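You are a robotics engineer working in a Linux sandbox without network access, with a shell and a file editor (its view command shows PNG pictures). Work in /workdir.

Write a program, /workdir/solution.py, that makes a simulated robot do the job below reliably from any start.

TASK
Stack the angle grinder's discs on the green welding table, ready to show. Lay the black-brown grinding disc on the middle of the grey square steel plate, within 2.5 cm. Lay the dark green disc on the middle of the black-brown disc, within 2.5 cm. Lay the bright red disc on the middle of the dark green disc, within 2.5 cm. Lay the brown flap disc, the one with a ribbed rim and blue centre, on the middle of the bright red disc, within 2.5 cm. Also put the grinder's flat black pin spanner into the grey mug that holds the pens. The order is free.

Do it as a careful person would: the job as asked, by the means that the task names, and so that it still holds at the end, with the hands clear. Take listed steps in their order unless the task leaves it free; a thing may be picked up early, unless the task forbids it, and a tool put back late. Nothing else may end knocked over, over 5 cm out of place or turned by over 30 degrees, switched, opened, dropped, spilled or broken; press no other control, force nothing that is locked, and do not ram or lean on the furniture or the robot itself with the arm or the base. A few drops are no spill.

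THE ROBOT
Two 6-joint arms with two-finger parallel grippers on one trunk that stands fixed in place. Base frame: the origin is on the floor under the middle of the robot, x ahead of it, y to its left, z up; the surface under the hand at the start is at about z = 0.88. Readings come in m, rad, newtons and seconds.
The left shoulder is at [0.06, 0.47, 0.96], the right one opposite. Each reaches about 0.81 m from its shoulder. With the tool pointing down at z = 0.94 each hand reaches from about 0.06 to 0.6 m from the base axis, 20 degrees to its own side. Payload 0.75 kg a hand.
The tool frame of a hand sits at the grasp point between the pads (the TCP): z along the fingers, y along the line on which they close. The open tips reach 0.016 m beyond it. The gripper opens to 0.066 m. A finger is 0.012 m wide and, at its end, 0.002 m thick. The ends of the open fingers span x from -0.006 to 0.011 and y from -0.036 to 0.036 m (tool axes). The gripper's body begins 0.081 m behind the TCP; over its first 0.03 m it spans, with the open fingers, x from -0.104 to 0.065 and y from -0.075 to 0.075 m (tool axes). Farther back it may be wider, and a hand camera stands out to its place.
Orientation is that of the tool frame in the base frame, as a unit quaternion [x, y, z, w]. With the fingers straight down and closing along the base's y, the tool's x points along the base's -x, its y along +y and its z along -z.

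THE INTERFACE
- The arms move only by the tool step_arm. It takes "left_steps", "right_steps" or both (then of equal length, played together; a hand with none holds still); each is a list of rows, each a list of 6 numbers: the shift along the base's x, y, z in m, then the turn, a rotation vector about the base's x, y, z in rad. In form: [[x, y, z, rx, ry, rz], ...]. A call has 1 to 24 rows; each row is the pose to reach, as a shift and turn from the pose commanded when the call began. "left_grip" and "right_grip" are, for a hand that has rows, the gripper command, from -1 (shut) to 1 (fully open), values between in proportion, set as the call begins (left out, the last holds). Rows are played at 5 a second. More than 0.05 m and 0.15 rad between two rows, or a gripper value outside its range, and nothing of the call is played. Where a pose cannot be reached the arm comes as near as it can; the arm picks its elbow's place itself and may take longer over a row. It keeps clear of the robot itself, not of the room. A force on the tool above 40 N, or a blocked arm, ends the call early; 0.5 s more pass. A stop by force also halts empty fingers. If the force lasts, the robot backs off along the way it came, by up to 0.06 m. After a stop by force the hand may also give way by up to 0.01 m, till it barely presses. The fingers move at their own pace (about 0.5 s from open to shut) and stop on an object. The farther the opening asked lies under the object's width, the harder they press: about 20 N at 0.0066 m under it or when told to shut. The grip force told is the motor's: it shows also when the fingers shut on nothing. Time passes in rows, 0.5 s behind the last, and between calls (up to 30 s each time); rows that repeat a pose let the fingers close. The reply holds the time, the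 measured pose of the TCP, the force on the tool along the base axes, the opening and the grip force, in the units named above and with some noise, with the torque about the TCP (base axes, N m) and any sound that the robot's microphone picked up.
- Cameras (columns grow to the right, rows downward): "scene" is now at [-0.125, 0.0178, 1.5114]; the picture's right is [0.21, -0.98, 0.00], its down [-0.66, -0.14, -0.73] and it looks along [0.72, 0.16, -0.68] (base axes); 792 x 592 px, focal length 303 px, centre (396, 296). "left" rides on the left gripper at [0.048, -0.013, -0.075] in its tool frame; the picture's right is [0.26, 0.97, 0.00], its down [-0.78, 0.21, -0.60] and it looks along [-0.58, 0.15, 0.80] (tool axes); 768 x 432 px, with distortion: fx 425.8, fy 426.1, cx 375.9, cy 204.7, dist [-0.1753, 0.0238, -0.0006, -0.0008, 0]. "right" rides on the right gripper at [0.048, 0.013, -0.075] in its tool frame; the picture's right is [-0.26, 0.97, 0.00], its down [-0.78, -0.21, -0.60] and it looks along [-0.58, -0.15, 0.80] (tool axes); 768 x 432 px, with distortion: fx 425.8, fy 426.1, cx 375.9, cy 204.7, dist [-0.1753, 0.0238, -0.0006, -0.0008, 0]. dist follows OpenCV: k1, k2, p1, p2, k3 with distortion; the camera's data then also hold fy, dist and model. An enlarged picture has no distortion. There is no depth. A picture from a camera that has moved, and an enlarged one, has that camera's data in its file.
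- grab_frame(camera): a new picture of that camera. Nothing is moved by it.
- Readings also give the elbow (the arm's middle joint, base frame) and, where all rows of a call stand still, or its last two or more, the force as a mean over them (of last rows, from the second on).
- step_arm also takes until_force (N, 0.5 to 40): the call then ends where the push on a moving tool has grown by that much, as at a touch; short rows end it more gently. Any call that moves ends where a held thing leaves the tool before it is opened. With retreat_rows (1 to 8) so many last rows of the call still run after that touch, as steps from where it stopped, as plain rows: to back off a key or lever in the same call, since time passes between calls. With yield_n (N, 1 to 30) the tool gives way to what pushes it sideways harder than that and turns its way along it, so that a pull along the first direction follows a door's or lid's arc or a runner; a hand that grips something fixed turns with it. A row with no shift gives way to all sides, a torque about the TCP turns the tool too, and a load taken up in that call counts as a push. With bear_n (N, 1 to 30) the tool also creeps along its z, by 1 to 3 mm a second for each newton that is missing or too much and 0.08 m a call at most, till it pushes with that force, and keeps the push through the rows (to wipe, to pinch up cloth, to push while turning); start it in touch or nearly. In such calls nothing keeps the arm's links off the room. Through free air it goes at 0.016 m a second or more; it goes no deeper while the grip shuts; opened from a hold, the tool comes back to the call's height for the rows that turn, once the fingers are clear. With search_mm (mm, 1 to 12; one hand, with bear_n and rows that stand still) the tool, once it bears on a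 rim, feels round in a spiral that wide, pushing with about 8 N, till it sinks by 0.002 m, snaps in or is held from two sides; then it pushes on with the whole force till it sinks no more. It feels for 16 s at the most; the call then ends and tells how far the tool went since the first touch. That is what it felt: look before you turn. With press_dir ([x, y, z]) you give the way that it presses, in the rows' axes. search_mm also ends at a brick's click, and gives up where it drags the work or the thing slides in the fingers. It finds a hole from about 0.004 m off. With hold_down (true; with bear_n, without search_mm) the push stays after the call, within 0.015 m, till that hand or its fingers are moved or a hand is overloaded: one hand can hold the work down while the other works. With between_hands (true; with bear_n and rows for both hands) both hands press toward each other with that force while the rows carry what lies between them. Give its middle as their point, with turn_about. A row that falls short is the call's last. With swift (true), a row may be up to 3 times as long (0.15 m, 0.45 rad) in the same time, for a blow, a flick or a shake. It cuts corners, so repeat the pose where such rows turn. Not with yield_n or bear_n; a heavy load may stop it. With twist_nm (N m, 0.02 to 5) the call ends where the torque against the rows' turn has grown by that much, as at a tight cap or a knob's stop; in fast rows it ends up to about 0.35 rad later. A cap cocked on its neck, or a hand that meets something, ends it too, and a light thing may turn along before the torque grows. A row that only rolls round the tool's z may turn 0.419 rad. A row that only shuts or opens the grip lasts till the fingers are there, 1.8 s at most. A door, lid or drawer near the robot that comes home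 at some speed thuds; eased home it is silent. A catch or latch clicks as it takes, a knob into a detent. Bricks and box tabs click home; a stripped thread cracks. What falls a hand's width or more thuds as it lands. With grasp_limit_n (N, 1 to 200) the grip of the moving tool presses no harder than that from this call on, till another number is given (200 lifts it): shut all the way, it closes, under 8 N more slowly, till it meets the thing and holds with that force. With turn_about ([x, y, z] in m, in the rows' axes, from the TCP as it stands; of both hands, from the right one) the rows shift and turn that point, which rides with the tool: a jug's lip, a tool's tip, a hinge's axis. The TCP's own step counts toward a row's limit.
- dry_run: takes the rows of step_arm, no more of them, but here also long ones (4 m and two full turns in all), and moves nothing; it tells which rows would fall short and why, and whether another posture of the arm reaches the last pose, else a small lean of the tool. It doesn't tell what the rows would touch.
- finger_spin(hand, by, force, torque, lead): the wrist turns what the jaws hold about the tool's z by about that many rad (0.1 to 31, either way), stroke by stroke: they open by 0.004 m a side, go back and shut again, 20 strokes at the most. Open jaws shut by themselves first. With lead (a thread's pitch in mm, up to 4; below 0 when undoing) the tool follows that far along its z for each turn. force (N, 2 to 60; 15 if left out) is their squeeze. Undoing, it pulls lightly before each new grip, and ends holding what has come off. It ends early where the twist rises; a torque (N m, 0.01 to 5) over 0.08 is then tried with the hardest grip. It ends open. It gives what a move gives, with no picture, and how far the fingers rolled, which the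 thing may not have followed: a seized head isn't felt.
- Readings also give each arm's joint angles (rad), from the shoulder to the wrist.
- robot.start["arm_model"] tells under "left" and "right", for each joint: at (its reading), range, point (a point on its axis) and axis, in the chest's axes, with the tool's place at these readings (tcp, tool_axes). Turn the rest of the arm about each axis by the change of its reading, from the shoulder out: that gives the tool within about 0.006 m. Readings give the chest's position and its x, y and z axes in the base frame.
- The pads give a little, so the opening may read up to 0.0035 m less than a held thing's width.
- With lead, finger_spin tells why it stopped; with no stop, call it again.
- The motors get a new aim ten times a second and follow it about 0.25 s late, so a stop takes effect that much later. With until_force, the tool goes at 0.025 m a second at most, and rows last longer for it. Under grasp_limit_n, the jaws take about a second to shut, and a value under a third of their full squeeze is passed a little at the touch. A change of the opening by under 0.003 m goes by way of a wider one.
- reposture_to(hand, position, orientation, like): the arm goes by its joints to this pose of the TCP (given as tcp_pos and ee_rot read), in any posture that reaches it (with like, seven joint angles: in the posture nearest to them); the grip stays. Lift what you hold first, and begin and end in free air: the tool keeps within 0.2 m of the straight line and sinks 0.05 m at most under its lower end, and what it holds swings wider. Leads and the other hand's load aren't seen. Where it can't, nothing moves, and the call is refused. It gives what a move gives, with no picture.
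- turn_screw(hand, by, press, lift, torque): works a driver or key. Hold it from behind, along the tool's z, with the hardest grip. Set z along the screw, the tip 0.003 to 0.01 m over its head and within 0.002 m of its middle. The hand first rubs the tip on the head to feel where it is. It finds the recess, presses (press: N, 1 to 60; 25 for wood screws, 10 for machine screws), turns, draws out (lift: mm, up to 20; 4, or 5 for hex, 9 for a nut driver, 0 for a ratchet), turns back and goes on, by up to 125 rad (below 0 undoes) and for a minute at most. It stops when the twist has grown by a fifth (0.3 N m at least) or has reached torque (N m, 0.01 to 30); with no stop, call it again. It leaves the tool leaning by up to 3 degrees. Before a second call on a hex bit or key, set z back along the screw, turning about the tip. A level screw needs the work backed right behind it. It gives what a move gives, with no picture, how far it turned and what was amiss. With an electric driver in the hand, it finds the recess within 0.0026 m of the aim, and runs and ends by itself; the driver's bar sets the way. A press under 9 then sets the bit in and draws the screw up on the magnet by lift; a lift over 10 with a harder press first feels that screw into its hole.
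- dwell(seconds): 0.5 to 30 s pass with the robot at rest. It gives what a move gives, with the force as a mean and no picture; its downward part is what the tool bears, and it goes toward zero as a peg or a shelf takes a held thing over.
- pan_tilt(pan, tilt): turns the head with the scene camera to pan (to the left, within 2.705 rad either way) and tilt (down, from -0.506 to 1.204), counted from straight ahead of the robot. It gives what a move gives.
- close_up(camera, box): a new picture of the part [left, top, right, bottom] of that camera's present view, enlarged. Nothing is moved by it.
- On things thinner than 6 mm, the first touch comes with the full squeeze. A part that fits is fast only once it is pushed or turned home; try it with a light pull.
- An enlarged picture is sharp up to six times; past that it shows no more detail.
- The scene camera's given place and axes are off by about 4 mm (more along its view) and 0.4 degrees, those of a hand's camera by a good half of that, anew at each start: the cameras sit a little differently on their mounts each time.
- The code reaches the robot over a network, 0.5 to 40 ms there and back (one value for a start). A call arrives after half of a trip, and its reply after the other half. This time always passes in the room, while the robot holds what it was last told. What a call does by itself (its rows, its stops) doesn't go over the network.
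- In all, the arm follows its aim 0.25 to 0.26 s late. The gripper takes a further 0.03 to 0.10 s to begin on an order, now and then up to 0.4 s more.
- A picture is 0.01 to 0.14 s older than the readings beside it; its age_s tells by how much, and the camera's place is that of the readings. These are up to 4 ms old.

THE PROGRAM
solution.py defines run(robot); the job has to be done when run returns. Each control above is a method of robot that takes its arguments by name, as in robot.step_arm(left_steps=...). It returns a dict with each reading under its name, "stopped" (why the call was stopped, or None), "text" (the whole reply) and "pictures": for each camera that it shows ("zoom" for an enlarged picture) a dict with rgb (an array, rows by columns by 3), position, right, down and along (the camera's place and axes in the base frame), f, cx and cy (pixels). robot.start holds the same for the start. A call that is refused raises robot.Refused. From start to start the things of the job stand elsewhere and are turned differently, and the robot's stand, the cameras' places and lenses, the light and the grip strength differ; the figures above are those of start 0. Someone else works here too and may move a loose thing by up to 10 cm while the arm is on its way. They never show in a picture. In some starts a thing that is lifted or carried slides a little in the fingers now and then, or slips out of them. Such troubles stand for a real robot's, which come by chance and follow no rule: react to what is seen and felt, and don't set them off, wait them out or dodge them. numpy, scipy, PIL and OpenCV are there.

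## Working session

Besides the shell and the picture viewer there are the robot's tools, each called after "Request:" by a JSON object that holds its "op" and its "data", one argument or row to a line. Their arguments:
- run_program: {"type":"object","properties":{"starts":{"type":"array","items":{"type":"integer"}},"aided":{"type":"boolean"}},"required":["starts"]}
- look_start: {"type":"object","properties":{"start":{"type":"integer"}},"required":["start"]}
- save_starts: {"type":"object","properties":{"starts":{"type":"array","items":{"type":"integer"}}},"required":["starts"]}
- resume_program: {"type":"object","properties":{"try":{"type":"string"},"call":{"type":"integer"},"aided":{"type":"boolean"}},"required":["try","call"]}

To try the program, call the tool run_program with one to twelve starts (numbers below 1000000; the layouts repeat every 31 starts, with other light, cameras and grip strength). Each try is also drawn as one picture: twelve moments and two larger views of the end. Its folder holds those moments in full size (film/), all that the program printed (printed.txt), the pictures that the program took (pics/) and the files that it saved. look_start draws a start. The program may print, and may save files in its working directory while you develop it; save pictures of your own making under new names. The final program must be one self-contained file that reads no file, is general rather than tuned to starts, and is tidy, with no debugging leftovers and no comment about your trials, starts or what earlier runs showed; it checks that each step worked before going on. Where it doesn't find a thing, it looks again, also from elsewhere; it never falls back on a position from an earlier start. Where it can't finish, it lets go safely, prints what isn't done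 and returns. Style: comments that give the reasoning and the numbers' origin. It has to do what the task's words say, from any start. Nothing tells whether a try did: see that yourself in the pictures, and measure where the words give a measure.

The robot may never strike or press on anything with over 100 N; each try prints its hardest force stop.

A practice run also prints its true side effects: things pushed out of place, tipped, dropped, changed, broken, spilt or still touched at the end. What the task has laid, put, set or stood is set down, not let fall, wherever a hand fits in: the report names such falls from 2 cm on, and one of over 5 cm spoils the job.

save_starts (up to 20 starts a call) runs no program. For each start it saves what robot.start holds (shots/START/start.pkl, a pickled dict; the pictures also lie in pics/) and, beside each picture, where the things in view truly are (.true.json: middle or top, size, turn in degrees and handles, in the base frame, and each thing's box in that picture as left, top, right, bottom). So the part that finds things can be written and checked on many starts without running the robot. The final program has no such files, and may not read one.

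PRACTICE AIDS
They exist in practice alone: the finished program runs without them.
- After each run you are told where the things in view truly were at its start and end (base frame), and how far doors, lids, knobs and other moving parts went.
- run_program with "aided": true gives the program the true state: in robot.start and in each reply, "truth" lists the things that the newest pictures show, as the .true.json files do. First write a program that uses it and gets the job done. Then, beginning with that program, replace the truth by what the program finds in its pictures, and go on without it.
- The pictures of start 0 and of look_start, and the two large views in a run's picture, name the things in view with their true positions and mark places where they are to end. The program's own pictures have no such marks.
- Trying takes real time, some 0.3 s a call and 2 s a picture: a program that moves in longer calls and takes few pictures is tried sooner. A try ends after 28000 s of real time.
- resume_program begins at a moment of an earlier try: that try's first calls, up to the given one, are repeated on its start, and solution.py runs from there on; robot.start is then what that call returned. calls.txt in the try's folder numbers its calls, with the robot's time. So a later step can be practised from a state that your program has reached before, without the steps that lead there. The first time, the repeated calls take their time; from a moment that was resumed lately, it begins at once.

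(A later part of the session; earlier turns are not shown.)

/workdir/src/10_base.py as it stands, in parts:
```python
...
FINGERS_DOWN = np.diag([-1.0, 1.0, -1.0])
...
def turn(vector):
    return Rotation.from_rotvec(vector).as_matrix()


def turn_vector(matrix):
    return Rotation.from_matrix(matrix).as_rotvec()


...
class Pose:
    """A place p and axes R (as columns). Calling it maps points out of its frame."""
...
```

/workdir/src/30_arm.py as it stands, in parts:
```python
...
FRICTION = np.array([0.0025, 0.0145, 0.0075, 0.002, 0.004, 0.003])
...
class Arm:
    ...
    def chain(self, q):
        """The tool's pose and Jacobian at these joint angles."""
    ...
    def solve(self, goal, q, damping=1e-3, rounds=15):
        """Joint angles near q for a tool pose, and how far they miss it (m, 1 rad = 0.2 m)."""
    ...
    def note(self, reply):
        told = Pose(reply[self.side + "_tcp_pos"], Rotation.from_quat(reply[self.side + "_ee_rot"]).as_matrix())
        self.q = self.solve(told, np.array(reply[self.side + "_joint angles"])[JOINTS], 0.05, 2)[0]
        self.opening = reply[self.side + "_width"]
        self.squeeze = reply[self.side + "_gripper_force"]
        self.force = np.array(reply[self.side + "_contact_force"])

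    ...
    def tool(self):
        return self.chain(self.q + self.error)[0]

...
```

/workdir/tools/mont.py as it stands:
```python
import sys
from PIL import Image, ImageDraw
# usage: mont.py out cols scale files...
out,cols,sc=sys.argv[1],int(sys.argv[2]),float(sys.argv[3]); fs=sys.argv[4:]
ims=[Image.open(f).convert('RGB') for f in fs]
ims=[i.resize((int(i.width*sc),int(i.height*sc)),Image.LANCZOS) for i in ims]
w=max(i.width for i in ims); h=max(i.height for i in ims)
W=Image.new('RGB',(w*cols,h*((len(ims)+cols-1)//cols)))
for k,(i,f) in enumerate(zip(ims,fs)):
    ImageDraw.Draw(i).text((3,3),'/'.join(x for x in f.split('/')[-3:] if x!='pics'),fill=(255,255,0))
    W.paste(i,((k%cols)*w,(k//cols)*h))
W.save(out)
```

Request:
{"op": "run_program", "data": {
  "starts": [2,4,6],
  "aided": true
}}

```text
start 2: the program ran to its end; ended at 179 s after 154 calls; force stops 0; side effects: none; picture: runs/004_start2/film.png
truly, at the start (base frame, m): worn grinding disc middle [0.363, 0.399, 0.882], turned -122.0 degrees; square steel plate middle [0.42, 0.003, 0.883], turned 71.0 degrees; green grinding disc middle [0.278, -0.042, 0.882], turned -101.0 degrees; red grinding disc middle [0.356, -0.348, 0.883], turned 110.0 degrees; flap disc middle [0.385, 0.179, 0.885], turned 47.0 degrees; pin spanner middle [0.381, -0.13, 0.881], turned -90.0 degrees; pen mug middle [0.565, -0.243, 0.931], turned -90.0 degrees; blue paint pen middle [0.544, -0.205, 0.955], turned -85.0 degrees; green paint pen middle [0.557, -0.209, 0.95], turned -85.0 degrees; yellow paint pen middle [0.569, -0.242, 0.95], turned -85.0 degrees; gun hose middle [0.631, 0.084, 0.928]; earth lead middle [0.606, 0.124, 0.892]
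truly, at the end (base frame, m): worn grinding disc middle [0.363, 0.399, 0.882], turned -122.0 degrees; square steel plate middle [0.42, 0.003, 0.883], turned 71.0 degrees; green grinding disc middle [0.278, -0.042, 0.882], turned -101.0 degrees; red grinding disc middle [0.356, -0.348, 0.883], turned 110.0 degrees; flap disc middle [0.385, 0.179, 0.885], turned 47.0 degrees; pin spanner middle [0.381, -0.13, 0.881], turned -90.0 degrees; pen mug middle [0.565, -0.243, 0.931], turned -90.0 degrees
truly, parts that move: gun trigger slides from 0 (shut) to 5 (open) mm: -0 at the start, -0 to -0 on the way, -0 at the end; earth clamp lever turns from 0 (shut) to 22 (open) degrees: -0 at the start, -0 to -0 on the way, -0 at the end
5] [ 0.2  1.7 -1.5] [ 1.4 -0.5 -0.9] [-10.  12.   8.  11.  25. -10.] True [-3.2  2.7  3.6]
left green [ 0.4 -2.   1.9] [-1.3 -0.2 -3. ] [-0.2 -0.6 -3.1] [-3. 26. -9.  1. 35.  5.] True [-3.2  2.6  3.5]
left green [-4.9  0.2  4.6] [-2.2  1.5  3.6] [ 0.1 -1.1  2.6] [ -3.   6. -10.  40.  38. -39.] True [-2.9  2.1  2.4]
left green [-0.2 -2.3  0.5] [-0.3 -0.9 -3.5] [-0.1  1.7 -3.2] [  5.  21. -15.  21.  48. -24.] True [-3.1  2.5  3.3]
right red [-7.  -3.2 -1. ] [-0.7  0.   0.7] [-0.5 -0.4 -0.9] [  6.  -8.  -8. -38.  17.  40.] True [ 2.3  0.6 -3. ]
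right red [ 0.9  0.2 -1.2] [0.2 0.4 1. ] [ 0.9 -0.1 -0.3] [ -1.  -8.  -1. -19.   7.  23.] True [ 2.3  0.6 -3.1]
right red [-2.6  1.5  0.2] [-0.6 -0.4 -1.7] [-1.3  0.2 -0.6] [  2. -13.   7. -14.   8.  15.] True [ 2.3  0.6 -3. ]
right red [ 1.5 -1.3  2.8] [-0.3 -0.6  0.4] [-0.6 -0.6 -0.8] [-18. -16.   6.  10.  17. -17.] True [ 2.4  0.6 -3.1]
right red [-0.9  0.   2.4] [-1.6  0.5 -0.7] [ 1.7 -0.6  1.5] [-27. -17.  -3.  11.  41. -20.] True [ 2.4  0.6 -3.2]
right red [ 0.1  0.3 -2. ] [ 0.2 -0.3  0.7] [-1.   1.1 -1.7] [-27.  -7.  -6.  13.  47. -24.] True [ 2.4  0.6 -3.1]
right red [ 0.   8.9 -1. ] [0.7 3.  1.3] [-0.1  0.  -0.5] [-15.  -3. -10.  29.  30. -29.] True [ 2.3  0.5 -3. ]
right red [-1.6 -2.6  0.3] [-0.1 -0.8  0.3] [-0.1 -1.2 -3.4] [-18.   4. -15.  12.  50. -21.] True [ 2.4  0.7 -3.4]
right red [-4.   7.2  0.4] [-2.5  1.1 -1. ] [ 0.7 -0.3  0.7] [ -7.  -3. -18.  42.  44. -47.] True [ 2.4  0.6 -3.3]
right green [  6.1   2.3 -10.6] [  2.1  -0.2 -10.1] [-0.4 -1.3 -2.5] [ -2.  48. -45.  -2.  56.  -9.] True [ 2.3  0.5 -3.1]
right green [-0.2  2.1  5.7] [ 0.5 -0.1 -6.4] [-0.5  1.1  2.6] [ -2.  54. -63.   6.  60.   7.] True [ 2.4  0.5 -3.1]
right green [-4.6 -8.4  0.3] [-1.1 -2.7  2.2] [-0.8 -0.2  1. ] [ -8.  13.  -9.  21.  31. -18.] True [ 2.3  0.6 -3. ]
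right green [ 0.3 -2.6 -4.7] [ 1.2 -0.8  1.2] [-1.7 -1.1 -3.2] [ -9.  13.   4.  15.  24. -10.] True [ 2.3  0.6 -3.1]
right green [-1.1  1.5  5.3] [-2.  -0.1  1.5] [-0.8  0.4  0.4] [ -5.  -7.  19.  25.  -1. -26.] True [ 2.3  0.6 -3. ]
right green [ 0.3  2.  -0.1] [ 0.1 -1.9 -2. ] [1.5 1.3 2.6] [ 1. -7. 24.  2. -9. -3.] True [ 2.3  0.6 -3. ]
right green [-2.1  0.7 -1.3] [0.6 0.1 1.4] [-0.1 -0.6 -0.2] [ 7. -5. 25. -9. -7.  2.] True [ 2.3  0.6 -2.9]
right green [2.  0.  0.9] [ 1.  -0.1 -0.7] [-0.2  0.2 -5.8] [  7.   9.  16. -16.  -0.   5.] True [ 2.3  0.6 -3. ]
right green [-0.5  0.3  2.6] [-0.4  0.2  0.7] [-0.2  0.3  0.9] [ 12.  12.   1. -25.  17.  27.] True [ 2.3  0.6 -3.1]

start 4: the program ran to its end; ended at 143 s after 118 calls; force stops 0; side effects: none; picture: runs/004_start4/film.png
truly, at the start (base frame, m): worn grinding disc middle [0.324, 0.327, 0.882], turned -99.0 degrees; square steel plate middle [0.43, -0.007, 0.883], turned -90.0 degrees; green grinding disc middle [0.32, -0.05, 0.882], turned -90.0 degrees; red grinding disc middle [0.398, -0.383, 0.883], turned -17.0 degrees; flap disc middle [0.333, 0.13, 0.885], turned 6.0 degrees; pin spanner middle [0.381, -0.13, 0.881], turned -90.0 degrees; pen mug middle [0.565, -0.243, 0.931], turned -90.0 degrees; blue paint pen middle [0.544, -0.205, 0.955], turned -85.0 degrees; green paint pen middle [0.557, -0.209, 0.95], turned -85.0 degrees; yellow paint pen middle [0.569, -0.242, 0.95], turned -85.0 degrees; welder cord middle [0.622, 0.302, 0.905]
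truly, at the end (base frame, m): worn grinding disc middle [0.324, 0.327, 0.882], turned -99.0 degrees; square steel plate middle [0.43, -0.007, 0.883], turned -90.0 degrees; green grinding disc middle [0.32, -0.05, 0.882], turned -90.0 degrees; red grinding disc middle [0.398, -0.383, 0.883], turned -17.0 degrees; flap disc middle [0.333, 0.13, 0.885], turned 6.0 degrees; pin spanner middle [0.381, -0.13, 0.881], turned -90.0 degrees; pen mug middle [0.565, -0.243, 0.931], turned -90.0 degrees
truly, parts that move: gun trigger slides from 0 (shut) to 5 (open) mm: -0 at the start, -0 to -0 on the way, -0 at the end; earth clamp lever turns from 0 (shut) to 22 (open) degrees: -0 at the start, -0 to -0 on the way, -0 at the end
3]
left worn [0.7 0.6 1.3] [-0.   0.8 -0.7] [-0.5 -0.1 -0.3] [ 1.  2. 10. -3. -4.  6.] True [ 2.8  0.2 -0.4]
left worn [-0.2 -0.4  2.8] [ 0.2  0.6 -0.2] [ 0.2 -0.2 -0.4] [  7.   1.   5. -12.   3.  13.] True [ 2.8  0.2 -0.3]
left worn [0.7 0.9 1.2] [-0.6 -0.1 -0.4] [-0.5  0.2 -0.6] [  9.   0.   3. -20.   4.  24.] True [ 2.7  0.1 -0.2]
left worn [-0.1 -0.9  1.7] [-0.4  0.1  0.5] [-0.   0.3 -2.2] [ 11.   6.  -4. -25.  16.  30.] True [ 2.7  0.1 -0.3]
left green [  0.8  -1.6 -10.1] [ -0.1  -0.3 -13.8] [-0.2  0.4 -3.8] [  4.  53. -35.  -1.  33.  -9.] True [ 2.8  0.2 -0.3]
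left green [-0.2  6.1  2.5] [-0.4  2.2  7.1] [-0.8 -0.1  3.3] [  8.  12.   1. -25.   6.  22.] True [ 2.8  0.2 -0.3]
left green [-2.9  1.5 -5.1] [-1.4 -0.3 -2.4] [ 1.1  0.9 -1. ] [  7.  16.   8. -11.   7.  10.] True [ 2.7  0.2 -0.2]
left green [ 1.1 -0.7  0.8] [ 0.7 -0.6  0.3] [ 0.1 -0.4 13.4] [  4.  24. -44.  -8.  24.  -6.] True [ 2.7  0.1 -0.2]
left green [ -3.1   6.1 -17.8] [-1.4  2.4 -2.5] [-0.4  0.4  1.7] [ 1. 14. 15. -2. -5.  2.] True [ 2.8  0.2 -0.3]
left green [ 0.2 -1.5 -3.2] [-0.  -0.1 -0.7] [-0.4  0.1  0.2] [-2. 23.  9. 11. -0. -5.] True [ 2.8  0.1 -0.3]
left green [-0.7 -0.9  6.4] [-0.6 -0.3  1. ] [-0.2 -0.2  0.4] [-1. 13.  9. 15. -4. -7.] True [ 2.7  0.1 -0.5]
left green [ 1.3  1.1 -8.8] [-0.5  0.8 -2.9] [-0.4  0.3 -1.5] [-3. 34. -2. 16. 15. -8.] True [ 2.7  0.1 -0.2]
left green [-1.7 -1.7  2.8] [ 0.  -0.3  0.6] [-0.1  0.8  0.2] [ -1.  31.  -6.  20.  16. -14.] True [ 2.7  0.1 -0.2]
right red [-4.5  1.  -1.4] [-0.2  0.5 -0.2] [ 0.2  0.4 -0.1] [  9.   6.  -6. -26.  16.  27.] True [-4.6  0.2  6. ]
right red [ 0.5 -0.8  0.2] [-0.3 -0.7 -0.1] [ 0.2  0.2 -0. ] [ -0.  -3.   8. -12.  -0.   7.] True [-4.6  0.3  5.9]
right red [-0.3 -1.1  3. ] [-1.   0.8 -0.2] [-0.1 -0.5 -1.3] [-6. -9. 12. -5.  1.  1.] True [-4.6  0.3  5.8]
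right red [-0.2  0.9  3.8] [-1.   0.6 -2.1] [ 0.6 -0.8  0.8] [ -9. -13.   8.   7.   7. -14.] True [-4.6  0.3  5.9]
right red [ 0.1 -0.5  2.5] [ 0.1 -0.3 -2.2] [0.4 1.3 1.1] [-23.  -9.   3.  37.  19. -45.] True [-4.6  0.3  5.9]
right red [-0.4 -1.6 -3.9] [ 0.1 -1.5 -1.6] [0.6 0.5 0.2] [-18.   4.  -1.  17.  24. -20.] True [-4.6  0.3  5.8]
right red [-0.3 -0.4  1.3] [-0.1 -0.2  0.9] [-0.3  0.2 -0.2] [-16.   7. -11.  10.  41. -19.] True [-4.6  0.3  6. ]
right red [ 1.2  2.8 -0.3] [0.3 0.9 0.7] [-0.4  0.  -0. ] [-12.  12. -17.  15.  43. -22.] True [-4.6  0.3  6. ]
right red [-0.8 -1.6 -6. ] [ 0.3  0.4 -3.3] [ 0.2  0.3 -1. ] [  0.  24. -16. -12.  35.   6.] True [-4.6  0.3  6. ]

start 6: the program ran to its end; ended at 180 s after 155 calls; force stops 0; side effects: none; picture: runs/004_start6/film.png
truly, at the start (base frame, m): worn grinding disc middle [0.353, 0.359, 0.882], turned -7.0 degrees; square steel plate middle [0.433, 0.046, 0.883], turned 95.0 degrees; green grinding disc middle [0.289, -0.001, 0.882], turned 157.0 degrees; red grinding disc middle [0.386, -0.41, 0.883], turned 60.0 degrees; flap disc middle [0.35, 0.222, 0.885], turned 1.0 degrees; pin spanner middle [0.381, -0.13, 0.881], turned -90.0 degrees; pen mug middle [0.565, -0.243, 0.931], turned -90.0 degrees; blue paint pen middle [0.544, -0.205, 0.955], turned -85.0 degrees; green paint pen middle [0.557, -0.209, 0.95], turned -85.0 degrees; yellow paint pen middle [0.569, -0.243, 0.95], turned -85.0 degrees; gun hose middle [0.631, 0.084, 0.928]; earth lead middle [0.607, 0.123, 0.892]
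truly, at the end (base frame, m): worn grinding disc middle [0.353, 0.359, 0.882], turned -7.0 degrees; square steel plate middle [0.433, 0.046, 0.883], turned 95.0 degrees; green grinding disc middle [0.289, -0.001, 0.882], turned 157.0 degrees; red grinding disc middle [0.386, -0.41, 0.883], turned 60.0 degrees; flap disc middle [0.35, 0.222, 0.885], turned 1.0 degrees; pin spanner middle [0.381, -0.13, 0.881], turned -90.0 degrees; pen mug middle [0.565, -0.243, 0.931], turned -90.0 degrees
truly, parts that move: gun trigger slides from 0 (shut) to 5 (open) mm: -0 at the start, -0 to -0 on the way, -0 at the end; earth clamp lever turns from 0 (shut) to 22 (open) degrees: -0 at the start, -0 to -0 on the way, -0 at the end
  3.  -2.8] [-0.3  0.6 -2.5] [ 1.  -0.4 -3.9] [-6. 24. -8. 18. 23.  7.] True [ 0.5 -2.   3.1]
left green [-0.2  3.3 -1. ] [-1.   1.3 -1.2] [-0.4 -0.3  1.2] [-4. 21. -7.  2. 33.  7.] True [ 0.3 -2.1  3.2]
left green [ 0.1 -0.2  3.6] [ 0.8 -0.4  0.8] [-0.2  0.3 -2.7] [ -1.  24. -20. -11.  43.  16.] True [ 0.5 -2.1  3.2]
left green [-5.7  1.6  1.8] [-2.4  0.5  2.3] [-0.6  0.7 -0. ] [  2.   9. -17.  29.  52. -29.] True [ 0.4 -2.1  3.2]
right red [-5.9  0.5 -2.4] [-1.8  0.7 -0.6] [-0.2  0.4  0.1] [  2.  -1.  -4. -24.  12.  20.] True [0.4 0.8 1. ]
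right red [-0.6  0.1  2.4] [-1.2 -0.3 -1.8] [-0.1  0.3  0.7] [ -4. -12.   7. -11.   6.  16.] True [-1.  -0.6  4.1]
right red [ 0.9 -0.2 -1. ] [ 0.4 -0.   1.1] [ 0.2 -0.5  0.6] [-12. -10.   7.   2.   6.   1.] True [-1.  -0.7  4.1]
right red [-0.1  0.2  2.7] [-0.5  1.  -1.2] [-0.3 -1.1  0.4] [-19. -15.   8.  16.  10. -24.] True [-1.  -0.7  4.1]
right red [-0.9  0.1 -1.7] [-0.6  0.1  1.7] [-0.  -0.6 -2.1] [-27.  -2.  -0.  19.  32. -29.] True [-1.  -0.7  4.2]
right red [-0.9 -1.2  2.8] [-1.3  0.3 -2.3] [ 0.6 -1.1  1.9] [-32.  -3. -11.  -2.  52. -18.] True [-1.  -0.7  4.2]
right red [ 0.6  2.7 -1.7] [0.9 0.1 1.8] [-0.8  0.6 -2.1] [-17.   6. -17. -16.  52.   7.] True [-1.  -0.7  4.4]
right red [-1.5  7.4 -2.7] [0.3 2.3 0.3] [-0.2  0.5  0.7] [-12.   6. -16.  14.  43. -22.] True [-1.  -0.7  4.1]
right red [-0.8 -2.7  1.4] [-0.5 -1.3 -2.3] [ 0.8 -1.   1.8] [ -5.   1. -20. -27.  44.  17.] True [-1.1 -0.7  4.3]
right green [ -9.    1.5 -14.9] [-2.3  1.2 -8.6] [-0.4  0.4 -2.6] [  1.  31. -21.   6.  40. -13.] True [-1.  -0.7  4.1]
right green [ 0.3 -1.7  2.6] [ 0.8 -1.4  3. ] [-0.7  0.3  1.2] [  1.  19. -18.   1.  44.  -0.] True [-1.  -0.7  4.2]
right green [ 2.4 -2.6 -2. ] [ 0.  -0.4 -0.3] [0.  0.1 0.1] [ -5.  20. -14.   2.  42.   3.] True [-1.  -0.7  4.2]
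right green [-1.8  0.9  2.7] [-0.8 -0.2  1.8] [-1.   0.1  0.9] [ -8.   4.   0.  31.  24. -33.] True [-1.  -0.7  4.3]
right green [ 0.3  1.7 -0.5] [-0.9  0.2 -0. ] [-0.   0.4 -0.2] [ -3.  -2.  16.  17.  -0. -13.] True [-1.  -0.7  4.2]
right green [ 0.2  0.9 -0.5] [-0.5 -0.3 -0.5] [ 0.1 -0.2  0.2] [ 0. -3. 22.  5. -8. -3.] True [-1.  -0.7  4.3]
right green [ 0.2 -1.2 -1.6] [ 0.3 -1.  -1.1] [-0.8 -0.3 -1.2] [  2. -12.  48.  -2. -22.   2.] True [-1.  -0.7  4.1]
right green [2.8 3.5 0.3] [1.8 1.2 1. ] [-0.3  0.   0.4] [  7.   7.  15. -20.  -2.  13.] True [-1.  -0.7  4.1]
right green [1.7 0.4 6.5] [-0.8 -1.3 -2. ] [-0.2 -1.2 -3.3] [  5.   3.  20. -22.  -0.   4.] True [-1.  -0.7  4.1]
```

```bash
cd /workdir; cat > tools/lib.py <<'E'
import sys,pickle,glob,json,os
exec(''.join(open(f).read() for f in sorted(glob.glob('/workdir/src/*.py'))))
np.set_printoptions(suppress=True,precision=4,linewidth=170,legacy='1.25')
class Fake:
    def __init__(s,st): s.start=st
def load(run):
    L=pickle.load(open(f'/workdir/runs/{run}/log.pkl','rb'))
    for c,p in L[0][2]['pictures'].items(): p['rgb']=np.zeros((4,4,3))
    return L
def pic(run,n,cam=None):
    f=glob.glob(f'/workdir/runs/{run}/pics/{n:03d}_{cam or "*"}.png')[0]
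    p=json.load(open(f[:-4]+'.json')); p['rgb']=cv2.imread(f)[...,::-1]; return p
def save(f,im): cv2.imwrite(f,np.clip(im,0,255).astype(np.uint8)[...,::-1] if im.ndim==3 else np.clip(im,0,255).astype(np.uint8))
E
cat > /tmp/a.py <<'E'
exec(open('/workdir/tools/lib.py').read())
for run in ['004_start2','004_start4','004_start6']:
  L=load(run)
  for h in ['left','right']:
    a=Arm(Fake(L[0][2]),h); dp=np.zeros(3); dR=np.eye(3); D=[]
    for t,k,r in L[1:]:
        if t=='step_arm' and h+'_steps' in k:
            row=np.array(k[h+'_steps'][-1]); dp=dp+row[:3]; dR=turn(row[3:])@dR; q0=a.q; a.note(r); D.append((dp,dR,a.q,a.q-q0,k['n'],len(k[h+'_steps']),np.linalg.norm(a.tool.p-r[h+'_tcp_pos'])))
    D=[d for d in D if d[5]<24]
    def err(x):
        return np.array([q-a.solve(Pose(a.home.p+x[:3]+dp,dR@turn(x[3:6])@a.home.R),q)[0]+FRICTION*np.clip(dq/0.002,-1,1) for dp,dR,q,dq,*_ in D])
    f=least_squares(lambda x:err(x).ravel(),np.zeros(6),loss='soft_l1',f_scale=.005,diff_step=None,x_scale=1e-3,jac='2-point')
    e=err(f.x); print(run,h,'p0',a.home.p+f.x[:3],f.x[:3]*1e3,'R0',turn_vector(turn(f.x[3:])@a.home.R@FINGERS_DOWN.T)*1e3,'std',(e.std(0)*1e3).round(1))
    if run=='004_start4' and h=='left':
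        for d,ee in list(zip(D,e))[22:48]: print(d[4],d[5],np.degrees(d[2]).round(),(d[3]*1e3).round(),(ee*1e3).round(),round(d[6]*1e3,1))
E
python3 /tmp/a.py;  python3 tools/mont.py /tmp/m.png 2 1 runs/004_start2/pics/*zoom.png $(ls runs/004_start2/pics/*scene.png | tail -1)
```

```text
004_start2 left p0 [0.2647 0.1212 1.1695] [-0.6307  2.3676  5.9797] R0 [-10.6016  -1.1746  -0.2398] std [ 2.7 15.   9.2  5.6  5.   4.7]
004_start2 right p0 [ 0.3064 -0.1776  1.1701] [-1.0738 -1.2104  6.2329] R0 [ 6.8719 -6.1497 -0.0028] std [ 3.8 16.1  6.7  6.2  4.7  7.4]
004_start4 left p0 [0.3001 0.4685 1.1613] [-0.2105 -1.0546  1.8163] R0 [ 0.2539 -5.3667 -1.8271] std [ 3.6 13.5 15.7  4.1  8.4  5.4]
34 7 [  8. -20. 132.  27.  61.  71.] [-195.  -58.  103.  240.  -60.  296.] [-3.  4.  4. -9.  4.  6.] 0.0
35 2 [  8. -20. 132.  28.  60.  70.] [ -6.   0.  10.  19.  -3. -18.] [ -5. -11.  10.  -2.   2.   1.] 0.0
36 2 [  8. -20. 132.  28.  61.  70.] [-0.  4. -3. -3.  5. -2.] [-9.  6.  9. -2.  5. -2.] 0.0
38 7 [ 16. -28. 137.  19.  50. 115.] [ 153. -129.   87. -152. -180.  796.] [-1.  1.  5. -4.  6.  3.] 0.0
39 2 [ 16. -28. 138.  19.  50. 115.] [-3. -4.  8.  2. -8. -4.] [-0. -0.  5. -6.  7.  4.] 0.0
40 2 [ 16. -27. 138.  20.  50. 115.] [-6.  7.  4. 10. -6. -8.] [-4.  7.  8. -1.  5. -1.] 0.0
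42 15 [ 76.  47.  41. -25.  88. 149.] [ 1054.  1290. -1691.  -778.   677.   590.] [  2.  26. -10.   1.  13.   2.] 0.0
43 2 [ 76.  46.  43. -25.  87. 150.] [  3. -14.  41.  -8. -26.  29.] [ 0. 42. -6.  6.  9. -4.] 0.0
44 2 [ 77.  44.  45. -26.  86. 151.] [  3. -27.  20. -10. -13.  10.] [ 1. 34.  9.  4. -1. -2.] 0.0
46 10 [55. 20. 86. 23. 50. 86.] [ -368.  -420.   718.   853.  -636. -1139.] [ 1. 23. 11. -8.  0. 10.] 0.0
47 2 [55. 21. 84. 25. 51. 83.] [ -5.  10. -27.  28.  25. -41.] [-1. 13.  9. -2.  7. -0.] 0.0
48 2 [55. 21. 84. 25. 51. 83.] [ 4.  9. -1.  1. -9. -0.] [  2.   8.  18.  -4. -10.   3.] 0.0
50 10 [ 78.  35.  63. -29.  75.  89.] [ 402.  245. -365. -937.  419.  104.] [ 3. 11. 16.  4.  1. 11.] 0.0
51 2 [ 78.  35.  63. -30.  74.  89.] [  1.  -1.  -2. -12.  -7.   5.] [ 4. 16. 19.  3. -4.  2.] 0.0
52 2 [ 78.  35.  63. -30.  75.  90.] [-3.  1. -4. -4.  7.  9.] [ 2. 31. 17.  2.  0.  6.] 0.0
54 7 [ 73.  55.  21. -18. 104.  39.] [ -96.  337. -728.  209.  513. -893.] [  0.  -0.  41.   5. -14.   9.] 0.1
55 2 [ 73.  57.  17. -18. 107.  38.] [  1.  36. -69.  -5.  41.  -8.] [-2. 20.  1.  5.  6.  0.] 0.0
56 2 [ 73.  57.  13. -19. 109.  38.] [  2.  14. -72.  -9.  39.  -9.] [  0.  67. -97.  -2.  56. -18.] 0.1
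58 9 [ 54.  33.  66.  20.  73. -13.] [-336. -433.  931.  681. -630. -880.] [-0. 26. 15. -3. -2.  6.] 0.0
59 2 [ 54.  33.  63.  20.  75. -13.] [  2.  -0. -50.  -7.  36. -10.] [-0.  6. 11. -4.  6.  5.] 0.0
60 2 [ 54.  33.  63.  20.  75. -13.] [  0.   1. -15.   1.   5.  -5.] [-2. 15.  7. -0.  9.  1.] 0.0
62 7 [ 57.  24.  79.  15.  57. -47.] [  50. -145.  279.  -91. -309. -582.] [ 0. 30.  2. -2. 10.  8.] 0.0
63 2 [ 57.  24.  79.  14.  57. -47.] [  1. -12.  12.  -6. -10.  -3.] [-1. 27.  7. -1.  5. -2.] 0.0
64 2 [ 57.  24.  79.  14.  57. -47.] [ 0. -1. -3. -1.  6.  0.] [-3. 34.  6.  3.  9. -1.] 0.0
66 10 [ 78.  44.  46. -33.  89. -54.] [ 377.  350. -586. -822.  564. -122.] [-1. 17.  5. 11.  5. -5.] 0.1
67 2 [ 79.  44.  46. -33.  89. -53.] [  3.   5.  12. -11.  -5.   9.] [ 1. 17. 11.  6.  1. -1.] 0.0
004_start4 right p0 [ 0.3003 -0.1899  1.168 ] [-0.4443 -2.0843  4.271 ] R0 [ 5.057  -5.9288 -0.5541] std [2.5 8.6 4.9 3.3 4.8 5.3]
004_start6 left p0 [0.2706 0.1049 1.1691] [-0.9531  2.0116  6.1997] R0 [-6.7028 -3.6411 -1.3785] std [ 2.5 12.7  5.8  4.6  4.5  3.6]
004_start6 right p0 [ 0.2568 -0.135   1.169 ] [-1.1278 -1.9658  5.7261] R0 [ 6.2083 -7.572  -3.503 ] std [ 2.5 12.   7.   4.4  4.   5. ]
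```

View /tmp/m.png

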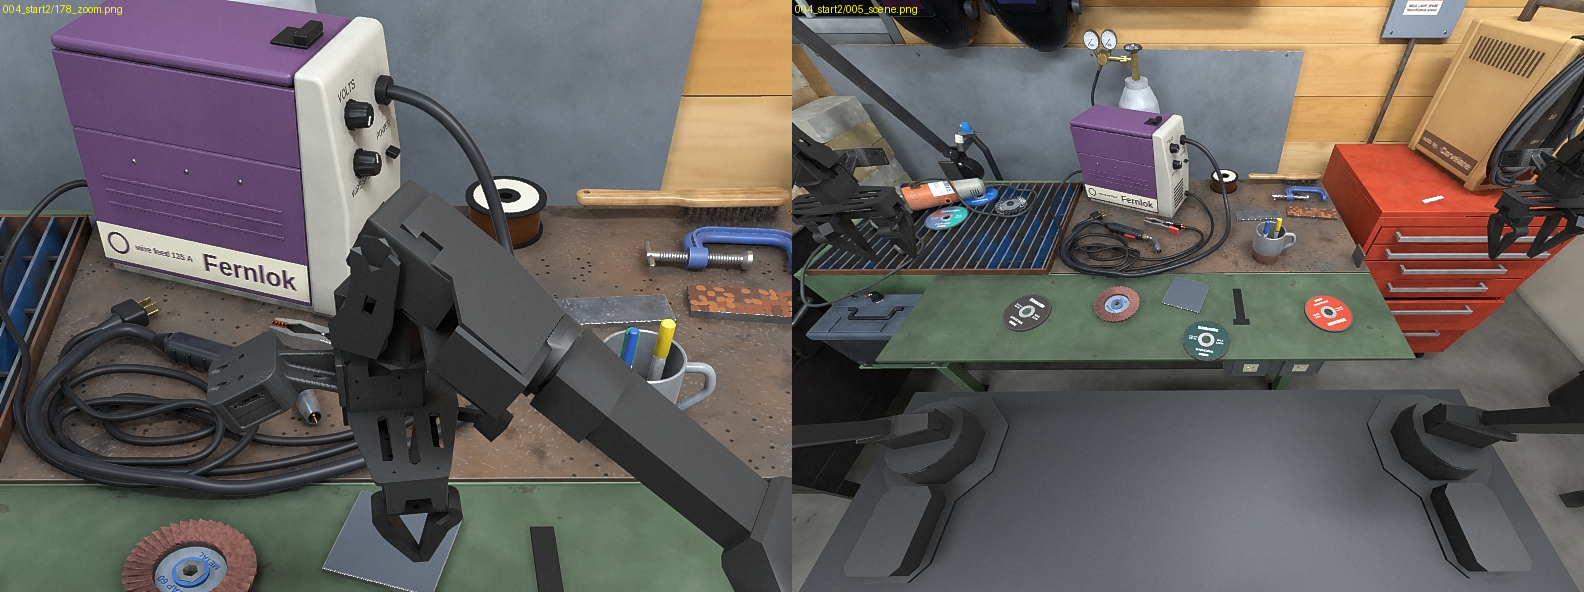

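```bash
cd /workdir; cat > /tmp/a.py <<'E'
exec(open('/workdir/tools/lib.py').read())
def load_t(a,q):
    link=Pose(np.zeros(3)); A=[];P=[]
    for axis,point,angle in zip(a.axes,a.points,q-a.zero):
        A.append(link.R@axis);P.append(link(point)); R=turn(axis*angle); link=link*Pose(point-R@point,R)
    A=np.array(A);P=np.array(P); t=np.zeros(6)
    for m,x,n in ((.8,P[2],2),(.55,P[4],3),(.9,(link*a.home)([-.01,0,-.11]),6)): t[:n]-=9.81*m*np.cross(A[:n],x-P[:n])[:,2]
    return t
if __name__=='__main__':
 S=[]
 for run in ['004_start2','004_start4','004_start6']:
  L=load(run)
  for h in ['left','right']:
    a=Arm(Fake(L[0][2]),h); dp=np.zeros(3); dR=np.eye(3); D=[]
    for t,k,r in L[1:]:
        if t=='step_arm' and h+'_steps' in k:
            row=np.array(k[h+'_steps'][-1]); dp=dp+row[:3]; dR=turn(row[3:])@dR; q0=a.q; a.note(r); D.append((dp,dR,a.q,a.q-q0,len(k[h+'_steps']),load_t(a,a.q)))
    S.append((a,[d for d in D if d[4]<24 and d[2][2]>0.6],np.r_[0,0,.005]))
 for it in range(4):
    E=np.array([d[2]-a.solve(Pose(a.home.p+x+d[0],d[1]@FINGERS_DOWN),d[2])[0] for a,D,x in S for d in D])
    T=np.array([d[5] for a,D,x in S for d in D]); DQ=np.array([d[3] for a,D,x in S for d in D]); C=[]
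    for j in range(6):
        ok=abs(DQ[:,j])>.004; s=np.sign(DQ[ok,j]); X=np.c_[T[ok,j],-s,-s*abs(T[ok,j])]
        c=np.linalg.solve(X.T@X+1e-1*np.eye(3),X.T@E[ok,j]); C.append(c)
        if it==3: print(j,c*1e3,'res',np.std(E[ok,j]-X@c)*1e3,'T',T[:,j].min(),T[:,j].max())
    C=np.array(C)
    for a,D,x in S:
        r=[a.chain(d[2]-(C[:,0]*d[5]-np.sign(d[3])*(C[:,1]+C[:,2]*abs(d[5]))))[0].p-a.home.p-d[0] for d in D if abs(d[3][1:3]).min()>.004]
        x[:]=np.mean(r,0)
        if it==3:
            c=a.chain(a.zero-C[:,0]*load_t(a,a.zero))[0]; print(x*1e3,np.std(r,0)*1e3,'pred',(c.p-a.home.p)*1e3,turn_vector(c.R@FINGERS_DOWN)*1e3)
E
python3 /tmp/a.py; cp /tmp/a.py tools/droopfit.py
```

```text
0 [0.     1.9007 0.    ] res 4.538917936058792 T 0.0 0.0
1 [2.4097 5.5865 1.3223] res 10.117910541404703 T 1.5728365161703777 9.953808204636585
2 [ 1.3961 -0.7165  1.7143] res 10.58669568919117 T 3.4373753204473365 4.4995874543399
3 [ 4.5551  6.0641 -7.4329] res 7.5587300641139175 T -0.4874578613639015 0.48087255519519967
4 [-4.953   4.2599  2.152 ] res 9.494765691593635 T -0.48202792004071876 0.41945539358220313
5 [33.0506  3.6851  6.6774] res 8.709509278629959 T -0.03780409502654575 0.03717525025391734
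[-1.5521  2.8298  8.2501] [1.1051 1.0496 5.0438] pred [-1.5476  2.7476  8.2286] [-10.6084  -4.1351   0.4873]
[-1.8052 -2.0458  6.4045] [1.2676 1.3057 3.7101] pred [-1.7792 -2.1905  7.4281] [ 7.5951 -6.9659  0.3606]
[-0.8862 -0.1433  1.504 ] [0.8364 0.76   3.2514] pred [-1.043   0.0004  3.4732] [-0.7057 -6.3305 -0.8075]
[-1.9781 -1.9469  5.2637] [1.3993 1.0267 0.6164] pred [-1.6621 -2.0318  6.9829] [ 6.4865 -7.113   1.1043]
[-1.6755  3.0052  7.0867] [1.2277 1.0384 2.6587] pred [-1.6738  3.0098  8.8792] [-8.1922 -5.2688 -1.1142]
[-1.7987 -2.122   5.7278] [1.2591 0.8582 0.8436] pred [-1.4084 -2.525   7.6498] [ 7.8777 -8.9974 -1.7029]
```

```bash
cd /workdir; python3 - <<'E'
s=open('/tmp/a.py').read()
s=s.replace("S.append((a,[d for d in D if d[4]<24 and d[2][2]>0.6],np.r_[0,0,.005]))","n=([i for i,d in enumerate(D) if d[2][2]<.7]+[len(D)])[0]; S.append((a,[d for d in D[:n] if d[4]<24],np.r_[0,0,.005,0,0,0]))")
s=s.replace("a.home.p+x+d[0],d[1]@FINGERS_DOWN","a.home.p+x[:3]+d[0],d[1]@turn(x[3:])@FINGERS_DOWN")
s=s.replace("r=[a.chain(d[2]-(C[:,0]*d[5]-np.sign(d[3])*(C[:,1]+C[:,2]*abs(d[5]))))[0].p-a.home.p-d[0] for d in D if abs(d[3][1:3]).min()>.004]","r=[np.r_[c.p-a.home.p-d[0],turn_vector(d[1].T@c.R@FINGERS_DOWN)] for d in D if abs(d[3][1:3]).min()>.004 for c in [a.chain(d[2]-(C[:,0]*d[5]-np.sign(d[3])*(C[:,1]+C[:,2]*abs(d[5]))))[0]]]")
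s=s.replace("range(4)","range(12)").replace("it==3","it==11").replace("print(x*1e3,np.std(r,0)*1e3,'pred',(c.p-a.home.p)*1e3,turn_vector(c.R@FINGERS_DOWN)*1e3)","print(len(r),(x*1e3).round(1),(np.std(r,0)*1e3).round(1),'pred',((c.p-a.home.p)*1e3).round(1),(turn_vector(c.R@FINGERS_DOWN)*1e3).round(1))")
open('/tmp/a.py','w').write(s)
E
python3 /tmp/a.py
```

```text
0 [0.     3.3455 0.    ] res 8.040827531542247 T 0.0 0.0
1 [5.0867 7.5411 1.239 ] res 8.520450110556533 T 1.5728365161703777 9.953808204636585
2 [-4.4407 -6.7945  2.6862] res 9.924287721605245 T 3.4373753204473365 4.456387543780239
3 [21.0729  1.8547 -1.5494] res 6.355225733023968 T -0.4308938777182397 0.45311451497051436
4 [3.4615 1.6424 9.712 ] res 8.323289587603346 T -0.48202792004071876 0.3956947606757629
5 [80.0613  5.5582 -7.3183] res 12.945089017698406 T -0.03780409502654575 0.03717525025391734
17 [-8.1  3.4  3.9 -9.6 -1.6  1.1] [ 1.3  2.6  2.5  9.9 11.4  4.9] pred [-4.1  7.4  9.6] [-6.9 -3.1  1. ]
16 [-8.2 -3.5  0.4  8.4  1.  -2.3] [ 1.   2.7  2.4 13.9 11.7  7.3] pred [-5.1 -6.4  7.6] [ 2.7 -4.1 -0.1]
18 [-5.3  2.6  1.9  3.  -5.4  0.8] [ 2.3  2.1  4.1  8.9 10.1  4.7] pred [-5.1  0.  -1.3] [-0.7  8.5 -0.8]
18 [-8.5 -2.1  2.   4.7 -1.9 -0.3] [ 1.1  1.5  1.8 11.7  8.7  4.9] pred [-4.9 -6.2  6.5] [ 0.8 -3.5  0.7]
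21 [-6.1  5.9  7.3 -5.7 -0.2  0.5] [3.2 2.9 5.2 9.  9.2 6.2] pred [-4.1  7.7 11.4] [-6.  -5.1 -0.5]
29 [-5.9 -4.   4.5  9.  -5.7 -5.1] [2.8 3.7 3.4 9.1 8.2 4.9] pred [-3.9 -7.2  8.1] [ 2.9 -7.3 -2.2]
```

```bash
cd /workdir; cat > /tmp/b.py <<'E'
__name__='x'; exec(open('/workdir/tools/droopfit.py').read())
L=load('004_start6'); h='right'
a=Arm(Fake(L[0][2]),h); dp=np.zeros(3); dR=np.eye(3); i=0
np.set_printoptions(formatter={'float':lambda x:f'{x:4.0f}'})
for t,k,r in L[1:]:
    if t=='step_arm' and h+'_steps' in k:
        row=np.array(k[h+'_steps'][-1]); dp=dp+row[:3]; dR=turn(row[3:])@dR; q0=a.q; a.note(r)
        c=Pose(a.home.p+[-.002,-.002,.006]+dp,dR@FINGERS_DOWN); i+=1
        if i<30: print(len(k[h+'_steps']),np.degrees(a.q),np.clip((a.q-q0)*1e3,-99,99),(a.q-a.solve(c,a.q)[0])*1e3,load_t(a,a.q)[1:5]*10)
E
python3 /tmp/b.py
```

```text
15 [ -22  -20   93    1  108  -21] [ -99  -99   99   25  -99  -99] [  -6   -2    9   10    4   -5] [  31   41   -0    1]
20 [  -9   -3  114   25   73  110] [  99   99   99   99  -99   99] [   0    1   -6  -15    3    3] [  49   39   -2   -1]
2 [ -10   -2  114   26   73  109] [ -10   12  -14   23    9  -17] [   8    3    5  -18   -0   13] [  50   39   -2   -1]
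2 [ -10   -2  114   27   73  108] [  -4    0   -1    8   -4   -3] [  10    2    5  -19    5   19] [  50   39   -3   -1]
7 [  -9  -16  129   30   58   69] [   8  -99   99   60  -99  -99] [   5   17    1  -12   -8   17] [  36   41   -2    1]
2 [ -10  -15  128   30   59   69] [  -1   17   -4   -4   10   -3] [   2   -6   19   -6  -14    7] [  36   41   -2    1]
2 [  -9  -15  128   30   59   70] [   3   -0   -9   -3    7    8] [   2   -4   15   -5   -9   12] [  37   41   -2    1]
7 [ -12   -6  120   30   70   34] [ -53   99  -99    7   99  -99] [   5   -5   17   -2  -15    9] [  45   40   -3   -0]
2 [ -12   -7  120   30   70   35] [   2   -3   -5   -5    8   11] [  -2   23   14    0  -10    4] [  45   40   -3   -0]
2 [ -12   -7  120   30   70   35] [   0   -2    3   -3   -4   -1] [  -4   19    0    2   -4    1] [  45   40   -3   -0]
7 [   2  -21  132   14   52   18] [  99  -99   99  -99  -99  -99] [  -9   17    1    9   -3   -3] [  32   43   -1    3]
2 [   3  -21  132   13   52   20] [  13    9    3  -18   -5   28] [  -3   -6    2    5   -4   -1] [  32   43   -1    3]
2 [   2  -21  132   13   52   20] [  -7   -8    2    0   -3   -9] [  -3   17    7    4   -6   -9] [  32   43   -1    3]
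7 [  -8  -20  135   27   53  -33] [ -99   13   48   99   22  -99] [  -3   -0   -2    6   -1   -5] [  31   42   -3    2]
2 [  -8  -22  135   27   52  -33] [   1  -20    9    4  -16   -8] [ -10   20    0    8    7  -13] [  30   42   -3    2]
2 [  -8  -21  135   27   52  -33] [   2   11    2   -4   -9   10] [ -11   -0    1   11    4  -15] [  31   42   -3    2]
7 [ -17  -25  144   43   47  -88] [ -99  -79   99   99  -86  -99] [  -8   22   -7    5   17   -9] [  24   40   -4    1]
2 [ -17  -25  145   43   45  -89] [  10    8   13    8  -21  -10] [  -7    0   -5   -1   13   -8] [  24   40   -4    1]
2 [ -17  -26  145   45   45  -90] [ -13   -9    0   24    1  -22] [ -11   23   -5   12   14  -24] [  24   40   -4    1]
7 [ -14  -19  136   35   51 -113] [  53   99  -99  -99   99  -99] [  -7    4    4   -0   14    4] [  31   40   -4    0]
2 [ -15  -20  137   35   51 -114] [  -9  -16    4    5   -6  -17] [   0   26  -12   -9   17    7] [  30   40   -4    1]
2 [ -15  -20  137   36   51 -115] [  -6    8    8   13    2  -15] [  -2    3   -8   -2   10   -1] [  30   40   -4    0]
8 [  19  -11  120  -12   62  -91] [  99   99  -99  -99   99   99] [ -10    3    6   14    7   -8] [  42   41    1    1]
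2 [  19  -11  120  -13   62  -90] [  -3   -4   -3  -26    6   10] [  -5   30    5   11    7  -15] [  41   42    1    1]
2 [  19  -12  120  -14   62  -89] [  -1   -2    2   -7    3   16] [  -4   25  -10   10    7  -10] [  41   42    1    1]
8 [  -2  -21  133   16   48 -158] [ -99  -99   99   99  -99  -99] [   5   24  -11  -13   15   15] [  30   42   -2    2]
2 [  -3  -20  133   18   48 -160] [ -10   13    3   31   -1  -39] [   3    3  -11  -12   14    8] [  31   42   -2    2]
2 [  -3  -21  132   19   48 -161] [  -5   -7   -4   12    2  -13] [  -0   27    2   -9   15    2] [  31   42   -2    2]
17 [  82   35   65  -33   84 -117] [  99   99  -99  -99   99   99] [  -4   11    3    8    9    1] [  90   41    4   -1]
```

```bash
cd /workdir; F=$(ls runs/004_start6/pics/*left.png | sed -n '3p;5p;8p;13p'); G=$(ls runs/004_start4/pics/*left.png | sed -n '4p;14p'); python3 tools/mont.py /tmp/m.png 2 0.9 $F $G
```

```text
(no output)
```

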